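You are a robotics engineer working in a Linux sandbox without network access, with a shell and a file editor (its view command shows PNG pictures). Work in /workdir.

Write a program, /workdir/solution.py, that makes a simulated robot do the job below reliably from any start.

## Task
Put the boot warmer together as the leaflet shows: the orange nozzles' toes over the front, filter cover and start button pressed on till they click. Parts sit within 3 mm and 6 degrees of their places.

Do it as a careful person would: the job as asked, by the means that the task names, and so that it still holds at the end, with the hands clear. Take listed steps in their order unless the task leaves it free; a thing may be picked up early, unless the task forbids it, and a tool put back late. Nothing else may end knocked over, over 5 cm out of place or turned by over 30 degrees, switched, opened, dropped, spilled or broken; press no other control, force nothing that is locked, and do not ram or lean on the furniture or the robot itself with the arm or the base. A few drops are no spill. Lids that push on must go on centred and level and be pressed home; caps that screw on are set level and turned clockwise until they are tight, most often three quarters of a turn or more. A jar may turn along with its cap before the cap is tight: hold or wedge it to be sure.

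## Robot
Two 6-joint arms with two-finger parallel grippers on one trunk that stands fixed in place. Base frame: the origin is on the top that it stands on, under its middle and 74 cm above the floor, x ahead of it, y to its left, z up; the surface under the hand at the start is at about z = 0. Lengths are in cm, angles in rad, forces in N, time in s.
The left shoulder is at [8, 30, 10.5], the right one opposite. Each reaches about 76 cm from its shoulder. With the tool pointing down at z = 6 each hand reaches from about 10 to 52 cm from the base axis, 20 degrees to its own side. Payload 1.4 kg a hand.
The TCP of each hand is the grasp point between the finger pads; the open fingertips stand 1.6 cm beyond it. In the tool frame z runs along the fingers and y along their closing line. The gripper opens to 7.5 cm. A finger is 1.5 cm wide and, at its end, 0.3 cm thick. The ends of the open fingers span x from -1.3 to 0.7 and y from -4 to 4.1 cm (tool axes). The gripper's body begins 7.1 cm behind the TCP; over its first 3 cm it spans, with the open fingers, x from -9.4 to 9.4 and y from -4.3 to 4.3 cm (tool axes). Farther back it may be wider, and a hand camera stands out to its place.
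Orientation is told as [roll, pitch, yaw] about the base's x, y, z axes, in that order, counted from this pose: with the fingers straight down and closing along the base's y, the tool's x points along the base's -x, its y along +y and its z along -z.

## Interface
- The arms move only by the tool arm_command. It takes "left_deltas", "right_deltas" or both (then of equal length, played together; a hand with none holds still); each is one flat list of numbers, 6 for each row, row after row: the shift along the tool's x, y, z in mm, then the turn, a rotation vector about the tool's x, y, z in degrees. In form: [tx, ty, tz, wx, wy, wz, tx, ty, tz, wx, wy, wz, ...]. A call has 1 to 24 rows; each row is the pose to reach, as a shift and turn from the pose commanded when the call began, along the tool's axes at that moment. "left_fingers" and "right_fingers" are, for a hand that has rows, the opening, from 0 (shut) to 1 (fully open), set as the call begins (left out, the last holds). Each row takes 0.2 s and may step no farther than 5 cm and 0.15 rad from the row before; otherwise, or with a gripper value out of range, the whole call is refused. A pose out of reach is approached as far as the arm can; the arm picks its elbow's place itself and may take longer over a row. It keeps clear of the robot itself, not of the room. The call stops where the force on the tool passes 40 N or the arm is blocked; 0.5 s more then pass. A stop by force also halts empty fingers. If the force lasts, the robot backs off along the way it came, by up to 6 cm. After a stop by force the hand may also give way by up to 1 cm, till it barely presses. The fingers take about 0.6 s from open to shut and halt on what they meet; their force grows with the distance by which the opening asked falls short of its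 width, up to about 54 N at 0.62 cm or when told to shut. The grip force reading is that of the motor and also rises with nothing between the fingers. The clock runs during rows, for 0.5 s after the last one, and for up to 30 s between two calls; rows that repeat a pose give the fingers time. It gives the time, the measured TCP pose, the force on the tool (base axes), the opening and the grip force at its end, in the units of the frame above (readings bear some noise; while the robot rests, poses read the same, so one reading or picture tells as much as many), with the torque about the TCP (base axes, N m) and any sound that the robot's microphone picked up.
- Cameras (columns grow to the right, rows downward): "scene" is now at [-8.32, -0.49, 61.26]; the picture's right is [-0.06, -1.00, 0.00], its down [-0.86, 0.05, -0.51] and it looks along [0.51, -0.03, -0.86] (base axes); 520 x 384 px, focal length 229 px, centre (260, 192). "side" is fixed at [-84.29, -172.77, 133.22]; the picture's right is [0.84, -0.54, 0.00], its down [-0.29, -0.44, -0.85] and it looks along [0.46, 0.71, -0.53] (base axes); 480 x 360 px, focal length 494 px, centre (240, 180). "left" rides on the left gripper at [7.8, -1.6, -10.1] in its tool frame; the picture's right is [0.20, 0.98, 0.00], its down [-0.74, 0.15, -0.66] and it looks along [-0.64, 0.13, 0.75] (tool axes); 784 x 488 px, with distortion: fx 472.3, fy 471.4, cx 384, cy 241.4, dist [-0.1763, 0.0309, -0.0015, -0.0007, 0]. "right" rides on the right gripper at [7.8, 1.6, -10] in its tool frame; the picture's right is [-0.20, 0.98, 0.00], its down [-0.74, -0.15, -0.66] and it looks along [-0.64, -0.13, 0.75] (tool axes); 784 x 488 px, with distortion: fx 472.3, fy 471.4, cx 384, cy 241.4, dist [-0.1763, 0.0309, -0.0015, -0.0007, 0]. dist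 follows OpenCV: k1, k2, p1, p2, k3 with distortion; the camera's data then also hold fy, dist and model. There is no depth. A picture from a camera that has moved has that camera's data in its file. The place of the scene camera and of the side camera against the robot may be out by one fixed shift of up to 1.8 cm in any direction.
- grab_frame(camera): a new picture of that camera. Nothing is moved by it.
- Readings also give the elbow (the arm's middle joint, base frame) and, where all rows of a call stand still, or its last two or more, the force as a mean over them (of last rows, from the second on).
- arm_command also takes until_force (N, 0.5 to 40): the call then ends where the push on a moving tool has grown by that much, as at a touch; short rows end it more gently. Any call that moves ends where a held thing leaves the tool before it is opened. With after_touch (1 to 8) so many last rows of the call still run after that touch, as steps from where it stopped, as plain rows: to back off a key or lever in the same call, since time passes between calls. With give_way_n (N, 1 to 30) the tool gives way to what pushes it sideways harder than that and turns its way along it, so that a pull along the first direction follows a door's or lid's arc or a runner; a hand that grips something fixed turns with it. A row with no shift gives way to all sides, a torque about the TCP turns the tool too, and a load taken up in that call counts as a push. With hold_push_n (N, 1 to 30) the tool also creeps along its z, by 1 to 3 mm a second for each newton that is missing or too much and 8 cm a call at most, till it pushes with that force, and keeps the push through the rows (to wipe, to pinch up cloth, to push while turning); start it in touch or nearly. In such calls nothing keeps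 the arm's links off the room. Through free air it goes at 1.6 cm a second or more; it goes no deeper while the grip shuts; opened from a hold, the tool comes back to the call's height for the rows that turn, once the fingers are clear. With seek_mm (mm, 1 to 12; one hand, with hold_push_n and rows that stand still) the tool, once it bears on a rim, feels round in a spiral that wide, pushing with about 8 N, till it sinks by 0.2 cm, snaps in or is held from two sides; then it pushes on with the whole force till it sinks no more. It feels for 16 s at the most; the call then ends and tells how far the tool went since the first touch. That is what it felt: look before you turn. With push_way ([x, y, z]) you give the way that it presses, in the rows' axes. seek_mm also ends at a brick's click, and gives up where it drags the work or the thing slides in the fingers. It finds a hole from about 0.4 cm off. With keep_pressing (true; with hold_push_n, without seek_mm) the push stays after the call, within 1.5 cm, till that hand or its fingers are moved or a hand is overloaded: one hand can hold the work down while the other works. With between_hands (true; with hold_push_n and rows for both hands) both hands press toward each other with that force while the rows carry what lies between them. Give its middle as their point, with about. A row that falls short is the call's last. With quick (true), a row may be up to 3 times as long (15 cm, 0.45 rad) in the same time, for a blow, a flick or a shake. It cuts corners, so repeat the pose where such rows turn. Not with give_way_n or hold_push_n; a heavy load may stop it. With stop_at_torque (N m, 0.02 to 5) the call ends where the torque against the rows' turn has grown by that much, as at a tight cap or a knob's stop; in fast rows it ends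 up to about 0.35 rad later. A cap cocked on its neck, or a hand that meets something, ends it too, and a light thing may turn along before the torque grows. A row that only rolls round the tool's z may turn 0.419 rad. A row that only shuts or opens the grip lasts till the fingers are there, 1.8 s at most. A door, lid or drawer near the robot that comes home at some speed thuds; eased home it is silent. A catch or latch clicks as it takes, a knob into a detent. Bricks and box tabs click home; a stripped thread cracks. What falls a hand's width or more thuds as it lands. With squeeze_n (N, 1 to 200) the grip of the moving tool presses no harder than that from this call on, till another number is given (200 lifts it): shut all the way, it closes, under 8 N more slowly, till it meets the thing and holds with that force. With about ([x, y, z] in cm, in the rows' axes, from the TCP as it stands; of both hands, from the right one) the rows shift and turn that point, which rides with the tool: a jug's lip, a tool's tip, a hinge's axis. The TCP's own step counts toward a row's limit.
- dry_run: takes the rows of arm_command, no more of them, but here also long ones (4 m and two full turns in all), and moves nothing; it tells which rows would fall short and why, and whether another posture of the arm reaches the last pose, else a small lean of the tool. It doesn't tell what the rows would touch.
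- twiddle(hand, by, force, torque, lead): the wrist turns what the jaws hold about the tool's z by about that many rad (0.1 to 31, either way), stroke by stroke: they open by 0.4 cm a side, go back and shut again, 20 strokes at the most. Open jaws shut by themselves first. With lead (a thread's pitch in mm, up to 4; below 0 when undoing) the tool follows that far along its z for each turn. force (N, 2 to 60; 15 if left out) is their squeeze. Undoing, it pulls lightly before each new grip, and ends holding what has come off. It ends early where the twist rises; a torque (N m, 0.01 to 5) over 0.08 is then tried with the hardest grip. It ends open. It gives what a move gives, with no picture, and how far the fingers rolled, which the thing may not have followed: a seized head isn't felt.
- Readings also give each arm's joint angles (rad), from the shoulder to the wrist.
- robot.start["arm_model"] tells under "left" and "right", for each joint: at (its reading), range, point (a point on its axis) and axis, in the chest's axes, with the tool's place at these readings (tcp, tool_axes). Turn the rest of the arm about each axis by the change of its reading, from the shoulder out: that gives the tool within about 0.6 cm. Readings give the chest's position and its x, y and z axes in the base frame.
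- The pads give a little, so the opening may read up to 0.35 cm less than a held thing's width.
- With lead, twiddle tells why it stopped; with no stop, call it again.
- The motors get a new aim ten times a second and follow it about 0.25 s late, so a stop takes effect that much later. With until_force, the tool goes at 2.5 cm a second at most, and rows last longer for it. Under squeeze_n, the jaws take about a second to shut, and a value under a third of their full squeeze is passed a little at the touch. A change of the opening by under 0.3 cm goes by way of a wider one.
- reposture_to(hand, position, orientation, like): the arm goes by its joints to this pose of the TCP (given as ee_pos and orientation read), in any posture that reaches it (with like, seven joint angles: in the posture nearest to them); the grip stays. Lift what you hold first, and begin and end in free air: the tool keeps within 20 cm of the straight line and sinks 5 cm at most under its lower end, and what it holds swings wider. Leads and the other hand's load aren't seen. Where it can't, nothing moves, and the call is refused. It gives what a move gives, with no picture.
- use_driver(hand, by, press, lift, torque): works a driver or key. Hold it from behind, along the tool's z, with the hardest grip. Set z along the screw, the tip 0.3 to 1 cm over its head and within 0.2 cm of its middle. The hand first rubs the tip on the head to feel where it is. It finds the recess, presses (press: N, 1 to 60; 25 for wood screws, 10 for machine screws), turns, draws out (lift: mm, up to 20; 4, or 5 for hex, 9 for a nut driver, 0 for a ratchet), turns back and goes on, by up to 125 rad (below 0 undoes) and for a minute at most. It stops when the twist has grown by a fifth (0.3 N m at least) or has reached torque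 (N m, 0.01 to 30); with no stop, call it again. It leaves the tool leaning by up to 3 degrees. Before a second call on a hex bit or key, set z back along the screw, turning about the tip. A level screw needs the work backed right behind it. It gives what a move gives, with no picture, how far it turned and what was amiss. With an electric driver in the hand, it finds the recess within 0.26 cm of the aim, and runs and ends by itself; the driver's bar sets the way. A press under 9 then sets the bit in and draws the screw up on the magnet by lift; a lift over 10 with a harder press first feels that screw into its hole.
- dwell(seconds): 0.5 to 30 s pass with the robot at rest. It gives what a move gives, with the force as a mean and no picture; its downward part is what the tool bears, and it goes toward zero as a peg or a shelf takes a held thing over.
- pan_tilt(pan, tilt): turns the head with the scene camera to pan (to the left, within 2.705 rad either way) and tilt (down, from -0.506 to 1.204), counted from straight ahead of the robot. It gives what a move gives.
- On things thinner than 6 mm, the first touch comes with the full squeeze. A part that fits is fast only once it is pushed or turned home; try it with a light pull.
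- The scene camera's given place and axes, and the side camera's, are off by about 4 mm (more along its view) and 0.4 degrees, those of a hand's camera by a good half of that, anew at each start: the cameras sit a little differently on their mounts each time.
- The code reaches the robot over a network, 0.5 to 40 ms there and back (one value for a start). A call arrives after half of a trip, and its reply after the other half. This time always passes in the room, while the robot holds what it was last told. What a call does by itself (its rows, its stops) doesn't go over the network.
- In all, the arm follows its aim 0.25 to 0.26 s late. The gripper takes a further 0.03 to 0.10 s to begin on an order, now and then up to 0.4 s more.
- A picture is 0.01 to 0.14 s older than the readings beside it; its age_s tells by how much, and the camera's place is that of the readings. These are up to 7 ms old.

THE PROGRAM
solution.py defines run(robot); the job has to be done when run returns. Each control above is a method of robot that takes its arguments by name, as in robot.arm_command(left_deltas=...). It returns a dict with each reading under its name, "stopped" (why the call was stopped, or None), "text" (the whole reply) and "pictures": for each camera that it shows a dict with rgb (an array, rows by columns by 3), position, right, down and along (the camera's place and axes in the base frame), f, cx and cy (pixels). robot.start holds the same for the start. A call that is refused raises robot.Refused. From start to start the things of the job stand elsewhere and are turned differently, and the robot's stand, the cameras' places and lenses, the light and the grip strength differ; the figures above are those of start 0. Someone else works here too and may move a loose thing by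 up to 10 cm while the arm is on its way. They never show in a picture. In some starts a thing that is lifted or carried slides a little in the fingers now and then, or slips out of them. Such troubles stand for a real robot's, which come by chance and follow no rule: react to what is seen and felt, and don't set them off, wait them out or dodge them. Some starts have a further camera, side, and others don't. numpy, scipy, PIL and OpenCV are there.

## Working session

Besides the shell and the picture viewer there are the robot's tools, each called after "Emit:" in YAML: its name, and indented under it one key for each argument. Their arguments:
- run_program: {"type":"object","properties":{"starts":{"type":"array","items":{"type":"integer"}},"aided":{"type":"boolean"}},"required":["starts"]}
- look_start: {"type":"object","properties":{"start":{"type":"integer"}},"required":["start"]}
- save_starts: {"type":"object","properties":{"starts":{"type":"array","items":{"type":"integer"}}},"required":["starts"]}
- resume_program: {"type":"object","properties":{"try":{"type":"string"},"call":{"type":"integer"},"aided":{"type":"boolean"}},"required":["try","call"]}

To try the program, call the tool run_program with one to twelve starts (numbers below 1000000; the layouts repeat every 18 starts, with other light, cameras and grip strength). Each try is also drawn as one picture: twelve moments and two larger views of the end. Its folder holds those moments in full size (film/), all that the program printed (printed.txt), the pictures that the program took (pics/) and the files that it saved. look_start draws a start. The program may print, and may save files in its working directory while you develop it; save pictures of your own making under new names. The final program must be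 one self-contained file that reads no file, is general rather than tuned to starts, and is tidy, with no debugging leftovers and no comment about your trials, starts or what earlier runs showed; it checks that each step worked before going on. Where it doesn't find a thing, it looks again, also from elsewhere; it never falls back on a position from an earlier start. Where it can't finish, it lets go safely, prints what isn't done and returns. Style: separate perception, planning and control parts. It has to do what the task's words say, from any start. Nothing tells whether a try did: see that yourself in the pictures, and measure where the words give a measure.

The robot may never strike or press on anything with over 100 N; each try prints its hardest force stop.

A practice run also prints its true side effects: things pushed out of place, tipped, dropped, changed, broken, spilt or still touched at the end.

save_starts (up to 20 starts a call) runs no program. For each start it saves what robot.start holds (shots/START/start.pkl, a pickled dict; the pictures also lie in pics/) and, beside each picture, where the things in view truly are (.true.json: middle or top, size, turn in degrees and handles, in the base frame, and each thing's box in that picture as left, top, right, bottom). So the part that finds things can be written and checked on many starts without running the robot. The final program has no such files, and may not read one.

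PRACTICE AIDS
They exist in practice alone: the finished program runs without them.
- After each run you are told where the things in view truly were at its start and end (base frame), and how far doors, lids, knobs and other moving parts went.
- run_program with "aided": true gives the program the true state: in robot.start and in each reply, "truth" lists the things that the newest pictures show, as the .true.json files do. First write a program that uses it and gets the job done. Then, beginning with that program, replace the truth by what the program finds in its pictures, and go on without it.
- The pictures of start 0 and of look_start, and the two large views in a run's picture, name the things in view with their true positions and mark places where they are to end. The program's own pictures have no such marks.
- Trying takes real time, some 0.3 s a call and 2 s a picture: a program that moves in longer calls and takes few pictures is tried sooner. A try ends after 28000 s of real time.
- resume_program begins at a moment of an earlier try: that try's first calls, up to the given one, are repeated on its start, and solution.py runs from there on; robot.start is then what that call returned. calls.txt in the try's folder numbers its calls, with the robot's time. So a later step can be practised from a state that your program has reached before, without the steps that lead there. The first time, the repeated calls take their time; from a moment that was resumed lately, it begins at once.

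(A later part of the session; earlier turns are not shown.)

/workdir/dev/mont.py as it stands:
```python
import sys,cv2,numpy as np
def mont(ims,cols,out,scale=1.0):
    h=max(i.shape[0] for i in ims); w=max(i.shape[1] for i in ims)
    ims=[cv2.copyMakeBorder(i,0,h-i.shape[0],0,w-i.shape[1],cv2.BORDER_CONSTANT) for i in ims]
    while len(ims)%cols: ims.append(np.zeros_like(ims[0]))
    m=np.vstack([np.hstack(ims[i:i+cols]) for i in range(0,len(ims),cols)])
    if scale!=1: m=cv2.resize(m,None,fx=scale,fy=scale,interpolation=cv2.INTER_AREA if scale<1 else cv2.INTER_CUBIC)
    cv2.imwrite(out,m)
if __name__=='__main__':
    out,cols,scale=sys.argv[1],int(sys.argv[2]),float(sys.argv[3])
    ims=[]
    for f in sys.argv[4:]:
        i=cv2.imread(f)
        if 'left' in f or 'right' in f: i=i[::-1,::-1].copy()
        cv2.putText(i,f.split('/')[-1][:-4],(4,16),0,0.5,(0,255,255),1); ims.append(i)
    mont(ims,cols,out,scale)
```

```bash
cd /workdir; cat src/60_job.py
```

```text
class Job:
    """Puts the parts together, one move a round; each round begins with a check of the whole scene."""

    MOST_ROUNDS, MOST_VIEWS, MOST_TRIES, MOST_FAILURES, MOST_IMPASSES = 70, 16, 6, 12, 2
    UNSEEN_HEIGHT = 8.5

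    def __init__(self, robot):
        self.robot = robot
        self.world = World(robot.start)
        self.planner = Planner(self.world)
        self.arms = {hand: Arm(robot, hand, self.planner) for hand in self.world.hands}
        self.steps, self.slots = self.world.steps, self.world.slots
        self.transfer = None   # the move of the part that a hand holds
        self.attempts = []     # hand, body and grasp (None for a press) of what was tried and has not worked
        self.uncalibrated, self.sought, self.impasses = list(self.world.hands), None, 0
        dbg.start(self)  #dbg

    def aversion(self, hand, body, grasp):
        """Extra cost of what resembles a failed attempt; it stays below that of setting a part down on the way."""
        failed = [tried for by, what, tried in self.attempts
                  if by is hand and what is body and (tried is None) == (grasp is None)]
        total = sum(0.7 + (grasp is not None and np.allclose(tried.tool, grasp.tool, atol=0.25)) for tried in failed)
        return STOP_COST * np.tanh(total / STOP_COST)

    # Looking

    def look(self, camera, subject=None):
        """Takes a picture and refines what it shows; also tells whether that includes the subject."""
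        reply = self.robot.grab_frame(camera=camera.name)
        dbg.frame(reply)  #dbg
        sight = self.world.sight(camera, reply["pictures"][camera.name])
        seen = self.world.refresh(sight, subject)
        dbg.looked(self, sight)  #dbg
        if subject and subject.lost:
            self.world.give_up(subject)
            self.world.discover(sight)
        return sight, seen

    def visit(self, target, distance, subject=None, side=0.0):
        """Looks at a point with the nearer free hand that can; returns its sight, or None."""
        hands = [hand for hand in self.world.hands if not hand.held]
        for hand in sorted(hands, key=lambda hand: norm(target - hand.kinematics.origin)):
            if not self.world.other(hand).held:
                self.arms[self.world.other(hand)].park()
            q = self.planner.viewpoint(hand, target, distance, subject, side, margin=6.0)
            if q is not None:
                self.arms[hand].travel(q, FULL_OPENING)
                return self.look(hand.camera, subject)[0]
        return None

    def search(self, overview, finds):
        """Looks from elsewhere for what is missing: where it last was, then wherever it may be hidden.

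        What turns up after it was lost gets a second look from another side.
        """
        chances = SearchMap(self.world, overview)
        chances.note(finds, 60)
        for kind in KINDS:
            for body in self.world.adrift(kind):
                body.doubted = True
        for side in np.resize([0, 40, -40], self.MOST_VIEWS) * DEG:
            subject = next(iter(self.world.doubted()), None)
            if subject:
                subject.doubted = False
            elif not self.world.missing():
                break
            sight = self.visit(subject.middle() if subject else chances.best_spot(), 30 if subject else 34, subject, side)
            if sight is not None:
                finds = self.world.discover(sight)
                chances.rule_out(sight)
                chances.note(finds, 30)
                dbg.found(self)  #dbg

    def calibrate(self, arm):
        """Learns an arm's errors from a few views of the base."""
        for distance, side, tilt in ((34, 0, 30), (26, 45, 20), (26, -45, 40)):
            q = self.planner.viewpoint(arm.hand, self.world.base.middle(), distance, self.world.base, side * DEG, tilt * DEG, 5.0)
            if q is not None:
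                arm.travel(q)
                sight, _ = self.look(arm.hand.camera)
                self.world.see_robot(sight)
                self.world.discover(sight)
        arm.park()

    def sits(self, body, slot, above=0.0):
        aside, height, angle = self.planner.misfit(body, slot)
        dbg.log(f"  misfit {body.kind.name} {aside:.2f} {height:.2f} {angle / DEG:.1f}") if aside < 3 and (above or aside > 0.2 or abs(height) > 0.3 or angle > 2 * DEG) else None  #dbg
        return not body.lost and aside < 0.45 and height < 0.5 + above and angle < 4 * DEG

    def check_slots(self):
        """Finds out which slots are filled; a part that seems not to sit gets a closer look."""
        for slot in reversed(self.slots):
            body = slot.part
            if body in self.world.on_base() and not self.sits(body, slot):
                body.pin(self.world.base, slot.seat)
                if not any(above.below is slot and above.part for above in self.slots):
                    self.visit(body.middle(), 19 + body.shape.radius, body)
            slot.part = next((other for other in self.world.on_base()
                              if other.kind is slot.kind and self.sits(other, slot)), None)
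            if slot.part and not slot.part.seated:
                slot.part.pin(self.world.base, slot.seat)
            if body and body is not slot.part:
                body.seated = body.latched = False
                raise Setback(f"the {slot.kind.name} is not in its place")

    def check_grip(self):
        """Finds out whether the part that was being carried is still in the fingers."""
        arm, body = self.arms[self.transfer.hand], self.transfer.body
        arm.grip(0)
        if arm.hand.opening < min(1.0, self.transfer.grasp.width - 0.5):
            print(f"The {body.kind.name} has fallen.")
            body.set_down(shift(*body.middle()[:2]) @ body.kind.rests()[0], 3.0, 30)
            body.lost = True
            arm.hand.held = self.transfer = None

    def review(self):
        """Gets the empty hands out of the way and brings all that is known up to date."""
        if self.transfer:
            self.check_grip()
        for arm in self.arms.values():
            arm.back_off() if arm.hand.held else arm.park()
        sight, _ = self.look(self.world.scene_camera)
        if not self.world.bodies:
            self.world.see_robot(sight)
        finds = self.world.discover(sight)
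        dbg.found(self)  #dbg
        try:
            self.planner.floor = self.UNSEEN_HEIGHT if self.world.missing() else 0.0
            while self.uncalibrated and BASE not in self.world.missing() and not self.transfer:
                self.calibrate(self.arms[self.uncalibrated.pop()])
            if self.world.doubted() or self.world.missing() not in ([], self.sought):
                self.search(sight, finds)
                self.world.discover(sight, caution=0.0)
        finally:
            self.planner.floor = 0.0
        self.sought = self.world.missing()
        if BASE in self.sought or self.uncalibrated and not self.transfer:
            self.sought = None
            raise Setback("the base was not to be seen")
        self.check_slots()
        self.park_empty_hands()

    def park_empty_hands(self):
        for arm in self.arms.values():
            if not arm.hand.held:
                arm.park()

    # Handling

    def pick(self, transfer):
        """Takes hold of a part and lifts it."""
        arm, hand, body, grasp = self.arms[transfer.hand], transfer.hand, transfer.body, transfer.grasp
        planned = transfer.pick_pose()
        arm.travel(arm.joints_for(planned @ shift(z=-STANDOFF)), grasp.wide)
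        seen = False
        for back in (2.5, 0.0):
            body.loosen(0.05 * body.slack())
            seen |= self.look(hand.camera, body)[1]
            if not seen and back == 0:
                self.world.give_up(body)
            if body.lost:
                if self.aversion(hand, body, grasp) > 2:
                    hand.doubt()
                    self.uncalibrated.append(hand)
                raise Setback(f"the {body.kind.name} is not where it was")
            moved = norm(to_twist(inverse(planned) @ transfer.pick_pose()) * np.repeat([1, 8], 3))
            *aside, ahead = (inverse(hand.pose()) @ transfer.pick_pose())[:3, 3]
            dbg.log(f"  pick moved {moved:.2f} aside {np.hypot(*aside):.2f} back {back}")  #dbg
            if moved > 2.0 or back == 0 and np.hypot(*aside) > 0.9:
                raise Setback(f"the {body.kind.name} has moved")
            if np.hypot(*aside) > 0.7:
                arm.glide(transfer.pick_pose() @ shift(z=-ahead))
            arm.glide(transfer.pick_pose() @ shift(z=-back))
        arm.settle(transfer.pick_pose(), 0.13)
        arm.expect(transfer.pick_pose(), 0.7)
        slip = to_twist(inverse(hand.pose()) @ transfer.pick_pose()) * [1, 0, 1, 0, 1, 0]
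        arm.grip(0)
        if not -0.5 < hand.opening - grasp.width < 0.3:
            arm.grip(grasp.wide)
            body.loosen(body.slack())
            raise Setback(f"the fingers did not close on the {body.kind.name} as they should")
        local = from_twist(slip) @ inverse(grasp.tool)
        body.attach(hand, local, reframe(spreads((0.3, 0.1, 0.3), (1.5, 3, 1.5)), inverse(local)))
        body.seated = body.latched = False
        hand.held, self.transfer = body, transfer
        for slot in self.slots:
            slot.part = None if slot.part is body else slot.part
        arm.glide(shift(z=LIFT) @ hand.pose())
        dbg.fault(self, "lift", transfer)  #dbg
        body.loosen(0.1 * body.slack())
        if not self.look(hand.camera, body)[1] and body.lost:
            raise Setback(f"the {body.kind.name} has not come up with the fingers")

    def let_go(self, transfer):
        self.arms[transfer.hand].grip(transfer.grasp.loose)
        transfer.hand.held = self.transfer = None

    def withdraw(self, transfer):
        """Draws the open fingers back from a part and looks at it."""
        transfer.body.loosen(0.05 * transfer.body.slack())
        self.arms[transfer.hand].glide(transfer.hand.pose() @ shift(z=-STANDOFF))
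        return self.look(transfer.hand.camera, transfer.body)[1]

    def set_down(self, transfer):
        """Puts the held part on the table."""
        arm, hand, body = self.arms[transfer.hand], transfer.hand, transfer.body
        arm.travel(arm.joints_for(shift(z=LIFT) @ transfer.goal @ inverse(body.local)))
        self.look(hand.camera, body)
        for height in (1.0, 0.3, -0.15):
            arm.glide(shift(z=height) @ transfer.goal @ inverse(body.local), 0.6)
        self.let_go(transfer)
        body.set_down(transfer.goal, 0.4, 3)
        self.withdraw(transfer)

    def watch(self, transfer, cameras):
        """Measures how the held part stands to the base."""
        transfer.body.loosen(0.1 * transfer.body.slack())
        self.world.base.loosen(self.world.base.sliding(0.05, 0.2))
        for camera in cameras:
            self.look(camera, transfer.body if camera is transfer.hand.camera else None)
        if transfer.body.lost or self.world.base.lost:
            raise Setback(f"the {(transfer.body if transfer.body.lost else self.world.base).kind.name} is not where it should be")

    def second_camera(self, transfer):
        """Brings the free hand to where it sees the held part from the side; else the head's camera has to do."""
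        hand = self.world.other(transfer.hand)
        q = self.planner.cross_view(hand, transfer.body)
        if q is None or self.planner.path(hand, q) is None:
            return self.world.scene_camera
        self.arms[hand].travel(q, FULL_OPENING)
        return hand.camera

    def insert(self, transfer):
        """Lines the held part up with its slot and lowers it; where it catches, lifts it and tries again."""
        arm, hand, body, slot = self.arms[transfer.hand], transfer.hand, transfer.body, transfer.slot
        facing = turn("z", yaw_of(inverse(self.planner.seat(slot)) @ transfer.goal))

        def tool_at(height):
            return shift(*nudge, height) @ self.planner.seat(slot) @ facing @ inverse(body.local)

        def sinks_to(height):
            for _ in range(2):
                arm.glide(tool_at(height), 0.35, tolerance=3.0)
                if self.planner.misfit(body, slot)[1] < height + 0.4:
                    return True
            return False

        hover, cameras, nudge = slot.depth + slot.hurdle + HOVER, [hand.camera], np.zeros(2)
        arm.travel(arm.joints_for(tool_at(hover)))
        dbg.fault(self, "hover", transfer)  #dbg
        for attempt in range(self.MOST_TRIES):
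            if len(cameras) == 1 and (slot.fiddly or attempt):
                cameras.append(self.second_camera(transfer))
            self.watch(transfer, cameras)
            self.check_room(transfer, tool_at(hover if attempt == 0 else slot.depth + 1), tool_at(slot.drop + 0.6))
            if attempt == 0:
                arm.settle(tool_at(hover - 1), 0.5, tries=2)
            arm.glide(tool_at(slot.depth + 0.5))
            self.watch(transfer, cameras)
            arm.settle(tool_at(slot.depth + 0.4), 0.15, body.local[:3, 3])
            if sinks_to(slot.depth - 0.75):
                if slot.depth - 0.75 > slot.drop:
                    sinks_to(slot.drop - 0.1)
                self.watch(transfer, cameras)
                if self.sits(body, slot, slot.drop):
                    return
            nudge = self.planner.nudge(hand, body, attempt)
            arm.relax()
            arm.settle(shift(z=slot.depth + 1 - self.planner.misfit(body, slot)[1]) @ hand.pose(), 0.25, tries=2)
        raise Setback(f"the {body.kind.name} does not go in")

    def check_room(self, transfer, start, end):
        """Makes sure that the hand is where it was meant to be and has a free way between two poses."""
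        hand = transfer.hand
        q = np.array([self.arms[hand].joints_for(tool) for tool in between(start, end, np.linspace(0, 1, 4))])
        if norm(start[:3, 3] - hand.pose()[:3, 3]) > 3.0 or self.planner.clearance(hand, q, hand.opening).min() < -0.1:
            raise Setback(f"the {transfer.body.kind.name} or its place has shifted")

    def put_in(self, transfer):
        """Puts the held part into its slot and checks that it stays there."""
        body, slot = transfer.body, transfer.slot
        self.insert(transfer)
        self.let_go(transfer)
        body.pin(self.world.base, slot.seat)
        slot.part = body
        self.world.base.loosen(self.world.base.sliding(0.2, 0.7))
        self.withdraw(transfer)
        if not self.sits(body, slot):
            raise Setback(f"the {body.kind.name} seems not to have stayed in its place")

    def press(self, body, hand, tool):
        """Presses a part home with the shut fingers, harder and harder until it clicks."""
        arm = self.arms[hand]
        self.attempts.append((hand, body, None))
        arm.travel(arm.joints_for(shift(z=LIFT) @ body.pose() @ tool), FULL_OPENING)
        before = body.middle()
        if not self.look(hand.camera, body)[1] and body.lost or norm(body.middle() - before) > 1.5:
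            raise Setback(f"the {body.kind.name} is not where it was")
        arm.grip(0)
        arm.glide(shift(z=0.8) @ body.pose() @ tool)
        arm.settle(shift(z=0.6) @ body.pose() @ tool, 0.2, FINGER_TIP[1])
        arm.glide(shift(z=-0.3) @ body.pose() @ tool, 0.35)
        for force in range(8, 33, 6):
            if not body.latched:
                arm.push(force, FINGER_TIP[1])
        arm.relax()
        arm.glide(shift(z=LIFT) @ hand.pose())
        self.world.base.loosen(self.world.base.sliding(0.2, 0.7))
        if not body.latched:
            raise Setback(f"the {body.kind.name} has not clicked")

    # Deciding

    def open_slots(self):
        """What is left of the first step that is not done."""
        return next(filter(None, ([slot for slot in step if not slot.done] for step in self.steps)), [])

    def choose(self, slots, loose):
        """The next move toward filling the slots with loose parts; what lies astray on the base is taken first."""
        strays = [body for body in loose if body.parent is self.world.base]
        if strays:
            loose = [max(strays, key=lambda body: body.middle()[2])]
        slots = [slot for slot in slots if any(body.kind is slot.kind for body in loose)]
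        if slots:
            slot = self.planner.hardest_slot(slots, loose)
            loose = [body for body in loose if body.kind is slot.kind]
            transfer = self.planner.transfer(loose, slot, self.aversion)
        elif strays:
            transfer = self.planner.detour(loose[0], 1.4, 10, None, self.aversion)
        else:
            raise Impasse("a part is not to be found")
        if transfer is None or not np.isfinite(transfer.cost):
            transfer = next(filter(None, (self.planner.make_room(body, self.aversion) for body in loose)), None)
        if transfer is None:
            raise Impasse(f"there is no way to take the {loose[0].kind.name} to its place")
        return transfer

    def advance(self, slots):
        """Makes one move toward finishing the slots."""
        unlatched = [slot for slot in slots if slot.part]
        if self.transfer:
            hand, body = self.transfer.hand, self.transfer.body
            hopeful = not body.lost and self.aversion(hand, body, self.transfer.grasp) < 2
            transfer = self.planner.onward(self.transfer, [slot for slot in slots if hopeful and not slot.part])
            if transfer is None:
                raise Impasse(f"there is no place for the {body.kind.name}")
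        elif unlatched:
            body = unlatched[0].part
            presses = sum(what is body and grasp is None for _, what, grasp in self.attempts)
            if presses % 3 < 2 and (plan := self.planner.press_pose(body, self.aversion)):
                return self.press(body, *plan)
            self.attempts.append((None, body, None))
            transfer = self.choose(unlatched[:1], [body])
        else:
            seated = [slot.part for slot in self.slots]
            transfer = self.choose(slots, [body for body in self.world.bodies
                                           if body.kind.grips and body.located and body not in seated])
        dbg.transfer(transfer)  #dbg
        if sum(what is transfer.body for _, what, _ in self.attempts) >= self.MOST_FAILURES:
            raise Impasse(f"the {transfer.body.kind.name} will not go into its place")
        self.attempts.append((transfer.hand, transfer.body, transfer.grasp))
        if not self.transfer:
            self.pick(transfer)
        self.transfer = transfer
        self.put_in(transfer) if transfer.slot else self.set_down(transfer)
        self.attempts.pop()

    def reconsider(self, impasse):
        """Doubts the poses of the parts that are due, and has them sought anew, before giving up."""
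        self.impasses += 1
        if self.impasses > self.MOST_IMPASSES:
            raise impasse
        for body in self.world.bodies:
            if not body.seated and any(slot.kind is body.kind for slot in self.open_slots()):
                self.world.give_up(body)
        self.sought = None

    def assemble(self):
        for arm in self.arms.values():
            arm.rise()
        self.go_on()  #dbg
    def go_on(self):  #dbg
        for _ in range(self.MOST_ROUNDS):
            dbg.checkpoint(self)  #dbg
            try:
                self.review()
                if not self.open_slots() and not self.transfer:
                    return
                self.advance(self.open_slots())
            except (Setback, self.robot.Refused) as setback:
                print(f"Setback: {setback}.")
                dbg.log("SETBACK", setback)  #dbg
            except Impasse as impasse:
                dbg.log("IMPASSE", impasse)  #dbg
                self.reconsider(impasse)
        raise Impasse("there were too many setbacks")

    def finish(self):
        """Sets down what is still held, takes the hands away and tells what is not done."""
        for _ in range(3):
            try:
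                if self.transfer and (transfer := self.planner.onward(self.transfer, [])):
                    self.set_down(transfer)
            except (Setback, self.robot.Refused) as setback:
                print(f"Setback: {setback}.")
            self.park_empty_hands()
        left = [slot.kind.name for slot in self.slots if not slot.done]
        print("Not done: " + ", ".join(left) + "." if left else "The boot warmer is put together.")


def run(robot):
    if dbg.experiment(robot, globals()): return  #dbg
    job = Job(robot)
    try:
        job.assemble()
    except (Impasse, Setback, robot.Refused) as reason:
        print(f"Cannot go on: {reason}.")
    finally:
        job.finish()
```

```bash
cd /workdir; python3 dev/mont.py v/m.png 2 0.7 runs/032_start211/ov/162.jpg runs/032_start211/ov/164.jpg runs/032_start211/ov/165.jpg runs/032_start211/ov/176.jpg; cat src/30_perception.py
```

```text
# ======================================================================================
# Perception
# ======================================================================================

def spreads(shifts, degrees):
    """Covariance of a twist from the standard deviations of its shifts and turns."""
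    return np.diag(np.r_[np.broadcast_to(shifts, 3), np.broadcast_to(degrees, 3) * DEG] ** 2)


def reframe(covariance, frame):
    """Covariance of a twist in a frame, as that of the same twist in the frame's parent."""
    return adjoint(frame) @ covariance @ adjoint(frame).T


class Picture:
    """A camera's picture with its lens; points are given in the camera's frame."""

    GAMMA = 1.4  # blur is even in this power of the pixel values, so edges lie where they seem to

    def __init__(self, data):
        self.rgb = data["rgb"].astype(np.float32)
        self.size = np.array(self.rgb.shape[1::-1])
        self.focal = np.array([data["f"], data.get("fy", data["f"])])
        self.centre = np.array([data["cx"], data["cy"]])
        self.lens = np.array(data.get("dist", np.zeros(5)))
        axes = np.array([data["right"], data["down"], data["along"]]).T
        self.stated_pose = pose(Rotation.from_matrix(axes).as_matrix(), data["position"])
        self.smooth = cv2.GaussianBlur((self.rgb / 255) ** self.GAMMA, (0, 0), 0.7)
        self.edge_maps = {}

    def project(self, points):
        """Pixels of points; those behind or far beside the camera fall outside the picture."""
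        depth = np.maximum(points[..., 2], 1e-3)
        x, y = points[..., 0] / depth, points[..., 1] / depth
        if self.lens.any():
            k1, k2, p1, p2, k3 = self.lens
            r = np.minimum(x * x + y * y, 2.0)
            gain = 1 + r * (k1 + r * (k2 + r * k3))
            x, y = x * gain + 2 * p1 * x * y + p2 * (r + 2 * x * x), y * gain + 2 * p2 * x * y + p1 * (r + 2 * y * y)
        return np.stack([x, y], -1) * self.focal + self.centre

    def trace(self, points, steps):
        """Pixels of edge samples, the edges' normals there and the samples' lengths in pixels."""
        pixels = self.project(points)
        along = (self.project(points + 0.05 * steps) - pixels) / 0.05
        return pixels, unit(along)[..., ::-1] * [-1, 1], norm(along)

    def contains(self, pixels, border=3):
        return ((pixels > border) & (pixels < self.size - 1 - border)).all(-1)

    def cells(self, pixels):
        """Row and column indices of pixels, kept within the picture."""
        whole = np.clip(pixels + 0.5, 0, self.size - 1).astype(int)
        return whole[..., 1], whole[..., 0]

    def edge_map(self, blur):
        """How clearly an edge runs through each pixel, for eight directions of its normal."""
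        if not self.edge_maps:
            image = cv2.GaussianBlur(np.log(self.rgb + 40), (0, 0), 1.1)
            dx, dy = cv2.Sobel(image, -1, 1, 0, scale=1 / 8), cv2.Sobel(image, -1, 0, 1, scale=1 / 8)
            channel = np.argmax(dx * dx + dy * dy, 2)[..., None]
            dx, dy = np.take_along_axis(dx, channel, 2), np.take_along_axis(dy, channel, 2)
            power = dx * dx + dy * dy + 1e-12
            angles = np.arange(8, dtype=np.float32) * np.pi / 8
            aligned = (dx * np.cos(angles) + dy * np.sin(angles)) ** 2 / power
            aligned = aligned * aligned * aligned
            sharp = aligned * aligned * power / (power + 0.02 ** 2)
            self.edge_maps[0] = sharp - 0.7 * sharp.mean(2, keepdims=True)
        if blur not in self.edge_maps:
            self.edge_maps[blur] = cv2.GaussianBlur(self.edge_maps[0], (0, 0), blur) * max(blur, 1.5)
        return self.edge_maps[blur]

    def edginess(self, pixels, normals, blur):
        direction = np.round(np.arctan2(normals[..., 1], normals[..., 0]) * 8 / np.pi).astype(int) % 8
        return self.edge_map(blur)[(*self.cells(pixels), direction)] * self.contains(pixels, 0)

    def nearest_edges(self, pixels, normals, shades, sigma):
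        """Offset along each normal to the likeliest edge, and that edge's contrast."""
        reach = np.ceil(2.5 * sigma + 1)
        offsets = np.arange(-reach - 1.5, reach + 1.6, 0.5)
        lines = pixels[:, None] + normals[:, None] * offsets[:, None]
        profile = 0
        for aside in (-1.5, 0, 1.5):
            grid = (lines + aside * normals[:, None, ::-1] * [1, -1]).astype(np.float32)
            profile = profile + cv2.remap(self.smooth, grid, None, cv2.INTER_LINEAR, borderMode=cv2.BORDER_REPLICATE) / 3
        change = profile[:, 2:] - profile[:, :-2]
        slope = norm(change)
        before, here, after = slope[:, :-2], slope[:, 1:-1], slope[:, 2:]
        peak = (here > before) & (here >= after) & (change[:, 1:-1].sum(2) * shades[:, None] >= 0)
        places = offsets[2:-2] + 0.25 * (before - after) / np.minimum(before - 2 * here + after, -1e-9) * peak
        logs = np.log(profile ** (1 / self.GAMMA) * 255 + 40)
        contrast = norm(logs[:, 3:-1] - logs[:, 1:-3]) / np.sqrt(3) * peak
        best = np.arange(len(pixels)), np.argmax(edge_weight(places, contrast, sigma), 1)
        return places[best], contrast[best]


def edge_weight(offset, contrast, sigma):
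    clear = contrast ** 2 / (contrast ** 2 + 0.02 ** 2) * np.sqrt(np.minimum(contrast / 0.12, 1))
    return clear * np.exp(-0.5 * (offset / sigma) ** 2)


class Filter:
    """Error-state Kalman filter; each owner of a block of the state applies its own corrections."""

    def __init__(self):
        self.covariance = np.zeros((0, 0))
        self.owners = []

    def __len__(self):
        return len(self.covariance)

    def enrol(self, owner, size):
        block = slice(len(self), len(self) + size)
        self.covariance = np.pad(self.covariance, (0, size))
        self.owners.append((owner, block))
        return block

    def stir(self, block, noise, keep=1.0):
        """Keeps that share of a block's error and adds fresh noise to it."""
        self.covariance[block] *= keep
        self.covariance[:, block] *= keep
        self.covariance[block, block] += noise

    def sensitivity(self, thing, observer):
        """How the thing's pose as the observer has it (a twist in its own frame) follows the state."""
        return adjoint(inverse(thing.pose())) @ (thing.jacobian() - observer.jacobian())

    def uncertainty(self, thing, observer):
        sensitivity = self.sensitivity(thing, observer)
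        return sensitivity @ self.covariance @ sensitivity.T

    def fuse(self, thing, observer, match, floor):
        """Takes in a match of the thing in the observer's picture, trusting it no more than the floor."""
        soften = np.linalg.inv(np.eye(6) + match.information @ floor)
        information, pull = soften @ match.information, soften @ match.pull
        applied = np.zeros(len(self))
        for _ in range(3):
            sensitivity = self.sensitivity(thing, observer)
            gap = to_twist(inverse(thing.pose()) @ observer.pose() @ match.pose) + sensitivity @ applied
            link = self.covariance @ sensitivity.T
            gain = link @ np.linalg.inv(np.eye(6) + information @ sensitivity @ link)
            step = gain @ (information @ gap + pull) - applied
            for owner, block in self.owners:
                owner.correct(step[block])
            applied += step
        self.covariance -= gain @ information @ link.T
        self.covariance = (self.covariance + self.covariance.T) / 2


class Hand:
    """Where an arm truly is: its readings, corrected by its estimated errors."""

    OFFSET, SAG, STAND, PLAY = (slice(6 * i, 6 * i + 6) for i in range(4))
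    PLAY_NOISE = np.diag(np.array([0.13, 0.13, 0.16, 0.22, 0.28, 0.22]) * DEG) ** 2

    def __init__(self, name, start, estimator):
        self.name, self.estimator = name, estimator
        self.kinematics = Kinematics(start["arm_model"][name], np.array(start["chest position"]))
        self.errors = np.zeros(24)
        self.errors[self.SAG] = np.array([0, 0.07, 0.15, 0.45, 1.0, 0]) * DEG
        self.block = estimator.enrol(self, 24)
        self.read_pose = self.pose_in(start)
        self.q = self.kinematics.joints(self.read_pose)
        self.opening, self.held = FULL_OPENING, None
        self.barred = []  # joint readings that the robot would not take
        estimator.stir(self.block, self.first_covariance())
        self.camera = HandCamera(self, inverse(self.read_pose) @ Picture(start["pictures"][name]).stated_pose)

    def first_covariance(self):
        """The joints may be far out, but together they leave the fingertips near their readings."""
        sigmas = np.r_[np.full(6, 3.0 * DEG), np.array([0, 0.05, 0.1, 0.3, 0.8, 0]) * DEG,
                       np.full(3, 1.5), np.full(3, 0.7 * DEG), np.sqrt(np.diag(self.PLAY_NOISE))]
        covariance = np.diag(sigmas ** 2)
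        x, y, _ = self.kinematics.origin
        for azimuth, distance in itertools.product((-0.8, 0.0, 0.8), (25, 42)):
            spot = shift(x + distance * np.cos(azimuth), y + distance * np.sin(azimuth), 8)
            rates = self.rates(self.kinematics.joints(spot @ hand_pose(azimuth, 0.3)))
            rates = (adjoint(inverse(spot)) @ rates)[:3]
            link = covariance @ rates.T
            covariance -= link @ np.linalg.solve(rates @ link + 2.5 ** 2 * np.eye(3), link.T)
        return covariance

    def doubt(self):
        """Opens the estimate of its errors to revision."""
        self.estimator.stir(self.block, 0.15 * self.first_covariance())

    def pose_in(self, reading):
        rotation = Rotation.from_euler("xyz", reading[self.name + "_orientation"]).as_matrix()
        return pose(rotation @ FINGERS_DOWN, reading[self.name + "_ee_pos"])

    def update(self, read_pose):
        """Takes a new reading; the farther the arm has moved, the more its play has changed."""
        q = max((self.kinematics.joints(read_pose, way) for way in (1, -1)), key=self.kinematics.slack)
        travel = np.abs(q - self.q).max()
        if travel > 0.003:
            keep = 0.85 * np.exp(-travel / 0.4)
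            self.errors[self.PLAY] *= keep
            self.estimator.stir(slice(self.block.stop - 6, self.block.stop), (1 - keep ** 2) * self.PLAY_NOISE, keep)
        self.read_pose, self.q = read_pose, q

    def bend(self, q, errors):
        return errors[..., self.OFFSET] + errors[..., self.PLAY] + errors[..., self.SAG] * self.kinematics.gravity_torque(q)

    def stand(self, errors):
        return shift(*self.kinematics.origin) @ from_twist(errors[..., self.STAND]) @ shift(*-self.kinematics.origin)

    def links(self, q, errors=None):
        """True frames of the links at these joint readings; the error of the stand spares the upper arm."""
        errors = self.errors if errors is None else errors
        upper, *others = self.kinematics.links(q + self.bend(q, errors))
        return [upper] + [self.stand(errors) @ link for link in others]

    def joints(self, tool):
        """Joint readings at which the tool truly has these poses."""
        true = self.kinematics.joints(inverse(self.stand(self.errors)) @ tool)
        return true - self.bend(true - self.bend(true, self.errors), self.errors)

    def pose(self):
        return self.links(self.q)[3]

    def rates(self, q):
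        changed = self.links(q, self.errors + 1e-5 * np.eye(24))[3]
        return to_twist(changed @ inverse(self.links(q)[3])).T / 1e-5

    def jacobian(self):
        jacobian = np.zeros((6, len(self.estimator)))
        jacobian[:, self.block] = self.rates(self.q)
        return jacobian

    def correct(self, step):
        self.errors += step

    def balls(self, q):
        """Centres of the balls that cover the arm and its camera, and their radii."""
        links = self.links(q)
        centres = [carry(link, balls[:, :3]) for link, balls in zip(links, LINK_BALLS)]
        centres.append(carry(links[3], self.camera.local[None, :3, 3]))
        return np.concatenate(centres, -2), np.r_[np.vstack(LINK_BALLS)[:, 3], CAMERA_RADIUS]

    def fist(self, q):
        """Centre and radius of a ball that covers the fingers."""
        return carry(self.links(q)[3], np.array([[-1.5, 0, -3.0]])), np.array([5.5])

    def column(self):
        """Balls that cover the arm's fixed column."""
        x, y, _ = self.kinematics.origin
        return balls_along((x, y, 1.5), (x, y, 7), 4.0)

    def foot(self):
        """Balls that cover the room which the robot keeps free round the column and its plate."""
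        x, y, _ = self.kinematics.origin
        return np.vstack([self.column(), balls_along((x, y - 8, 3), (x, y + 8, 3), 4.0)])

    def fingers(self):
        return [Finger(self, side) for side in FINGERS]


class Frame:
    """Something with an uncertain pose in its parent (in the room, if it has none)."""

    def __init__(self, estimator):
        self.estimator, self.block = estimator, estimator.enrol(self, 6)
        self.parent, self.local = None, np.eye(4)

    def attach(self, parent, local, covariance):
        self.parent, self.local = parent, local
        self.estimator.stir(self.block, covariance, keep=0.0)

    def loosen(self, covariance):
        self.estimator.stir(self.block, covariance)

    def pose(self):
        return self.local if self.parent is None else self.parent.pose() @ self.local

    def jacobian(self):
        jacobian = np.zeros((6, len(self.estimator))) if self.parent is None else self.parent.jacobian()
        jacobian[:, self.block] += adjoint(self.pose())
        return jacobian

    def correct(self, step):
        self.local = self.local @ from_twist(step)


class HandCamera(Frame):
    def __init__(self, hand, mount):
        super().__init__(hand.estimator)
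        self.name, self.mount = hand.name, mount
        self.attach(hand, mount, spreads(0.2, 0.25))

    def take(self, picture):
        self.parent.update(picture.stated_pose @ inverse(self.mount))


class SceneCamera(Frame):
    """The head's camera: off by a fixed shift in the room and by a twist on its mount."""

    def __init__(self, estimator):
        super().__init__(estimator)
        self.name, self.stated = "scene", np.eye(4)
        self.attach(Frame(estimator), np.eye(4), spreads((0.35, 0.35, 0.6), 0.4))
        self.parent.loosen(spreads(0.8, 0.0))

    def take(self, picture):
        self.local = picture.stated_pose @ inverse(self.stated) @ self.local
        self.stated = picture.stated_pose


class Finger:
    """A finger, which may hide things."""

    def __init__(self, hand, side):
        self.hand, self.shape, self.local = hand, FINGERS[side], shift(y=side * hand.opening / 2)

    def pose(self):
        return self.hand.pose() @ self.local


class Jaws:
    """A hand's fingers in the view of its camera, which tell how that camera sits."""

    def __init__(self, hand):
        self.shape, self.pose, self.jacobian = jaws_shape(hand.opening), hand.pose, hand.jacobian


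class Plate(Frame):
    """The plate under an arm: a landmark that ties what the cameras see to the robot's own frame."""
< truncated lines 329-645 >
...      return [Find(kind, merit - 0.03 - 0.02 * lean_of(found), found, match, base) for merit, found, match in placed]


class World:
    """What is known of the room: the arms, the cameras and the things."""

    GOOD_SUPPORT, FAIR_SUPPORT, POOR_SUPPORT = 0.72, 0.55, 0.42
    GOOD_MERIT, FAIR_MERIT = 0.68, 0.45

    def __init__(self, start):
        self.estimator = Filter()
        self.hands = [Hand(name, start, self.estimator) for name in ("left", "right")]
        self.scene_camera = SceneCamera(self.estimator)
        self.plates = [Plate(hand) for hand in self.hands]
        self.bodies = []
        self.steps = leaflet_steps()
        self.slots = [slot for step in self.steps for slot in step]
        self.phantoms = []  # kind and place of what a close look did not bear out

    def other(self, hand):
        return self.hands[1 - self.hands.index(hand)]

    def all_of(self, kind):
        return [body for body in self.bodies if body.kind is kind]

    @property
    def base(self):
        return self.all_of(BASE)[0]

    def on_base(self):
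        return [body for body in self.bodies if isinstance(body.parent, Body)]

    def adrift(self, kind):
        """The things of a kind that are lost, and neither held nor taken to be on their seats."""
        return [body for body in self.all_of(kind) if body.lost and not body.seated and body.parent not in self.hands]

    def doubted(self):
        """The things that are due for a close look, those that have just turned up first."""
        return sorted((body for body in self.bodies if body.doubted), key=lambda body: body.lost)

    def missing(self):
        """The kinds of which not all are accounted for."""
        return [kind for kind in KINDS if len(self.all_of(kind)) - len(self.adrift(kind)) < kind.count]

    def give_up(self, body):
        """Takes it that a close look has not borne a body out."""
        body.lost = True
        self.phantoms.append((body.kind, body.middle()))

    def disproofs(self, kind, point):
        """How often a close look has not found that kind at a point."""
        return sum(what is kind and norm(spot - point) < max(1.5, 0.3 * kind.shape.radius) for what, spot in self.phantoms)

    def sight(self, camera, data):
        picture = Picture(data)
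        camera.take(picture)
        return Sight(picture, camera, self)

    def match(self, sight, thing, extra=0.0):
        """Fits a thing within its uncertainty; a search that ends clearly worse than it began is undone."""
        expected, floor, screens = inverse(sight.camera.pose()) @ thing.pose(), self.floor(sight, thing), sight.screens(thing)
        found = sight.fit(thing.shape, expected, self.estimator.uncertainty(thing, sight.camera) + extra + floor, screens)
        plain = sight.fit(thing.shape, expected, floor, screens) if found and found.support < 0.85 else None
        return plain if plain and plain.support > max(found.support + 0.08, 0.65) else found

    def floor(self, sight, thing):
        """What a picture cannot tell of a thing's pose, however clear its edges."""
        eye = inverse(thing.pose()) @ sight.camera.pose()
        ray = thing.shape.middle - eye[:3, 3]
        floor = spreads(0.01 + 0.15 * norm(ray) / sight.picture.focal[0], 0.1)
        floor[:3, :3] += np.outer(ray, ray) * (0.012 / thing.shape.radius) ** 2
        return floor

    def fuse(self, sight, thing, match):
        self.estimator.fuse(thing, sight.camera, match, self.floor(sight, thing))

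    def refresh(self, sight, subject=None):
        """Refines all that a picture shows, the biggest first; tells whether it shows the subject."""
        eye = sight.camera.pose()[:3, 3]
        bodies = sorted((body for body in self.bodies if body.kind is not LEAFLET),
                        key=lambda body: -body.shape.radius / norm(body.middle() - eye))
        if sight.camera is not self.scene_camera and not self.bears_out(sight, bodies):
            dbg.log("DOUBT", sight.camera.name)  #dbg
            sight.camera.parent.doubt()
        seen = [body for body in bodies if self.track(sight, body, body is subject)]
        self.drop_doubles()
        return subject in seen and not subject.lost

    def drop_doubles(self):
        """Where two bodies have been fitted to one thing, one that lies loose must be elsewhere."""
        for first, second in itertools.permutations(self.bodies, 2):
            if first.kind is second.kind and second.parent is None and not first.lost:
                second.lost |= norm(first.middle() - second.middle()) < 2.5

    def bears_out(self, sight, bodies):
        """Whether a picture agrees with the things on the table; if not, its camera is not where it seems."""
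        votes = []
        for body in bodies:
            match = self.match(sight, body) if body.parent is None and not body.lost else None
            if match and match.shown > 0.4:
                votes.append(match.support > 0.65)
            if votes.count(True) == 2 or votes.count(False) == 2:
                break
        return votes.count(False) < 2

    def track(self, sight, body, closely):
        """Refines a body's pose and tells whether it was seen; it may have moved a little, or be lost."""
        match, slack = self.match(sight, body), None
        if match is None or isinstance(body.parent, Body) and body.parent.lost:
            return False
        held = body.parent in self.hands
        clear_view = match.shown > 0.15 if closely else match.shown > 0.4 and not held
        if clear_view and (closely or not body.seated):
            match, slack = self.rematch(sight, body, match, (0.9, 0.7) if closely else (0.75, 0.6), 0.65)
        elif held and match.shown > 0.25 and sight.camera is not self.scene_camera:
            match, slack = self.rematch(sight, body, match, (0.7,), 0.9)
        if body.kind.pitch and match.shown > 0.5 and match.support < 0.88:
            match = self.realign(sight, body, match)
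        dbg.tracked(sight, body, match, slack)  #dbg
        if body.seated and clear_view and match.support < self.GOOD_SUPPORT:
            body.lost |= not sight.has_colour(body, match)
        if match.support < (self.GOOD_SUPPORT if body.lost else self.FAIR_SUPPORT):
            body.lost |= clear_view and (closely or match.support < self.POOR_SUPPORT)
            return False
        if body.lost and not (clear_view and self.can_be(sight, body, match)):
            return False
        if slack is not None:
            body.loosen(slack)
            body.seated = False
        at_rest = body.parent is None and slack is None and not body.lost and body.kind is not BASE
        if not (at_rest and sight.camera is self.scene_camera):  # the same view would only repeat its errors
            self.fuse(sight, body, match)
        body.lost = False
        return True

    def rematch(self, sight, body, match, enough, least):
        """A clearly better match, near or farther off, with the slack that it takes; else the given one.

        Each search is made unless the support is enough for it, and its match must have the least support.
        """
        taken, expected = None, carry(match.pose, body.shape.skin)
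        for slack, support in zip((body.slack(), 9 * body.slack()), enough):
            other = self.match(sight, body, slack) if match.support < support else None
            if other is None or other.support < max(match.support + 0.08, least) or other.shown < 0.6 * match.shown:
                continue
            aside = norm(np.cross(unit(expected), carry(other.pose, body.shape.skin))).max()
            if aside > 0.35 if body.seated else self.can_be(sight, body, other):
                match, taken = other, slack
        return match, taken

    def realign(self, sight, body, match):
        """A row of like features also matches one pitch off; moves the body along if that suits clearly better."""
        for step in (shift(x=body.kind.pitch), shift(x=-body.kind.pitch)):
            other = sight.fit(body.shape, match.pose @ step, self.floor(sight, body), sight.screens(body))
            dbg.realigned(sight, body, match, other)  #dbg
            if other and other.support > match.support + 0.11 and other.shown > 0.6 * match.shown:
                body.local, body.seated = body.local @ step, False
                return other
        return match

    def can_be(self, sight, body, match):
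        """Whether a match of a loose body has its colour and a place that is free for it."""
        if body.seated or body.parent in self.hands:
            return True
        placed = sight.camera.pose() @ match.pose
        return sight.has_colour(body, match) and self.has_room(sight, body.kind, placed, body, body.parent is not None)

    def hear(self, hand, sound):
        """A snap latches the part that is nearest to the hand, and a pop undoes that."""
        parts = self.all_of(BUTTON) + self.all_of(COVER)
        for word in re.findall("snap|click|pop", sound) if parts else []:
            min(parts, key=lambda part: norm(part.middle() - hand.pose()[:3, 3])).latched = word != "pop"

    def see_robot(self, sight):
        """Learns how a camera sits from the parts of the robot that it sees."""
        for part in self.plates if sight.camera is self.scene_camera else [Jaws(sight.camera.parent)]:
            match = self.match(sight, part)
            dbg.tracked(sight, part, match)  #dbg
            if match and match.support > self.FAIR_SUPPORT:
                self.estimator.fuse(part, sight.camera, match, spreads(0.06, 0.6))

    def has_room(self, sight, kind, placed, itself=None, on_base=False):
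        """Whether a thing can be at this pose: not in another or in line with it, in the robot or behind the leaflet.

        Small things fit under a boot nozzle's toe. The head's camera is not believed where a close look has found nothing.
        """
        skin, middle, eye = carry(placed, kind.shape.skin), carry(placed, kind.shape.middle), sight.camera.pose()[:3, 3]
        if sight.camera is self.scene_camera and self.disproofs(kind, middle):
            return False
        balls = np.vstack([POLE_BALLS[:1]] + [hand.foot() for hand in self.hands])
        if (norm(skin[:, None] - balls[:, :3]) < balls[:, 3] - 2).any():
            return False
        for leaflet in self.all_of(LEAFLET):
            x, y, z = carry(inverse(leaflet.pose()), skin).T
            if ((x > 0.5 + z) & (np.abs(y) < leaflet.shape.high[1])).any():
                return False
        others = [body for body in self.bodies if body.located and body.kind is not LEAFLET
                  and (itself is None or itself not in (body, body.parent))]
        if any(body.kind is kind and norm(np.cross(unit(middle - eye), body.middle() - eye)) < 1.5 for body in others):
            return False
        cores = [(body.shape, carry(inverse(body.pose()), (skin + middle) / 2)) for body in others]
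        if on_base:
            return all(shape.distance(core).mean() > -0.6 for shape, core in cores)
        return all((shape.distance if shape is ORANGE.shape else shape.box_distance)(core).min() > 0 for shape, core in cores)

    def admits(self, sight, find):
        return find.kind in self.missing() and self.has_room(sight, find.kind, find.pose, on_base=find.base is not None)

    def discover(self, sight, caution=0.45):
        """Looks through a picture for what is missing, and returns the doubtful finds.

        What was seen before may have fallen over, or on the base. The coarser a find's pixels,
        the more caution asks of it.
        """
        for kinds in ([BASE], [LEAFLET, PAN], KINDS[3:], KINDS[2:]):
            finds = []
            for kind in filter(kinds.__contains__, self.missing()):
                finds += sight.find_on_table(kind, kind.rests() if self.adrift(kind) else kind.rests()[:1])
                if kind.grips and self.adrift(kind) and self.base.located and sight.camera is not self.scene_camera:
                    finds += sight.find_on_base(kind, [slot.seat for slot in self.slots if slot.kind is kind and not slot.part])
            for find in sorted(finds, key=lambda find: -find.merit):
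                coarseness = sight.coarseness(find.match.pose) * min(1, 6 / find.kind.shape.radius)
                enough = self.GOOD_MERIT + caution * coarseness + 0.05 * self.disproofs(find.kind, find.middle())
                if find.merit > enough and self.admits(sight, find):
                    self.adopt(sight, find)
        return [find for find in finds if find.merit > self.FAIR_MERIT and self.admits(sight, find)]

    def adopt(self, sight, find):
        if self.adrift(find.kind):
            body = min(self.adrift(find.kind), key=lambda body: norm(body.middle() - find.middle()))
            body.doubted = find.base is not None or lean_of(find.pose) > 0.1
        else:
            body = Body(find.kind, self.estimator)
            self.bodies.append(body)
        body.set_down(find.pose, 3.0, 10)
        if find.base:
            body.attach(find.base, inverse(find.base.pose()) @ find.pose, spreads(3.0, 10))
        self.fuse(sight, body, find.match)
        doubt = sight.coarseness(find.match.pose) + 2 * (1 - find.match.support * find.match.shown)
        body.loosen(body.slack() if find.base else body.sliding(doubt, 20 * doubt / find.kind.shape.radius))


class SearchMap:
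    """Where on the table or on the base the missing things are likeliest to be."""

    def __init__(self, world, overview):
        self.spots = box(np.arange(0, 64, 2.5), np.arange(-66, 67, 2.5), [1.5])
        self.chance = np.where(overview.shows(self.spots), 0.1, 1.0)
        adrift = [body for kind in KINDS for body in world.adrift(kind)]
        for body in world.bodies:
            local = carry(inverse(body.pose()), self.spots)
            if body in adrift:
                self.chance += 3 * self.around(body.middle(), 9)
            elif body.kind is LEAFLET:
                self.chance[(local[:, 0] > 0) & (np.abs(local[:, 1]) < body.shape.high[1])] = 0
            elif body.kind is BASE:
                deck = body.shape.box_distance(local) < 0.5
                self.spots[deck, 2] = DECK + 2.5
                self.chance[deck] = (self.chance[deck] + 1) * bool(adrift)

    def around(self, point, radius):
        return np.exp(-0.5 * (norm((self.spots - point)[:, :2]) / radius) ** 2)

    def note(self, finds, weight):
        """Raises the chances at doubtful finds."""
        for find in finds:
            self.chance = np.maximum(self.chance, weight * find.merit ** 3 * self.around(find.middle(), 2.5))

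    def best_spot(self):
        spot = self.spots[np.argmax(np.exp(-0.5 * (cdist(self.spots, self.spots) / 7) ** 2) @ self.chance)]
        self.chance[norm(self.spots - spot) < 9] *= 0.2
        return spot

    def rule_out(self, sight):
        self.chance[sight.shows(self.spots) & (norm(self.spots - sight.camera.pose()[:3, 3]) < 50)] *= 0.1
```

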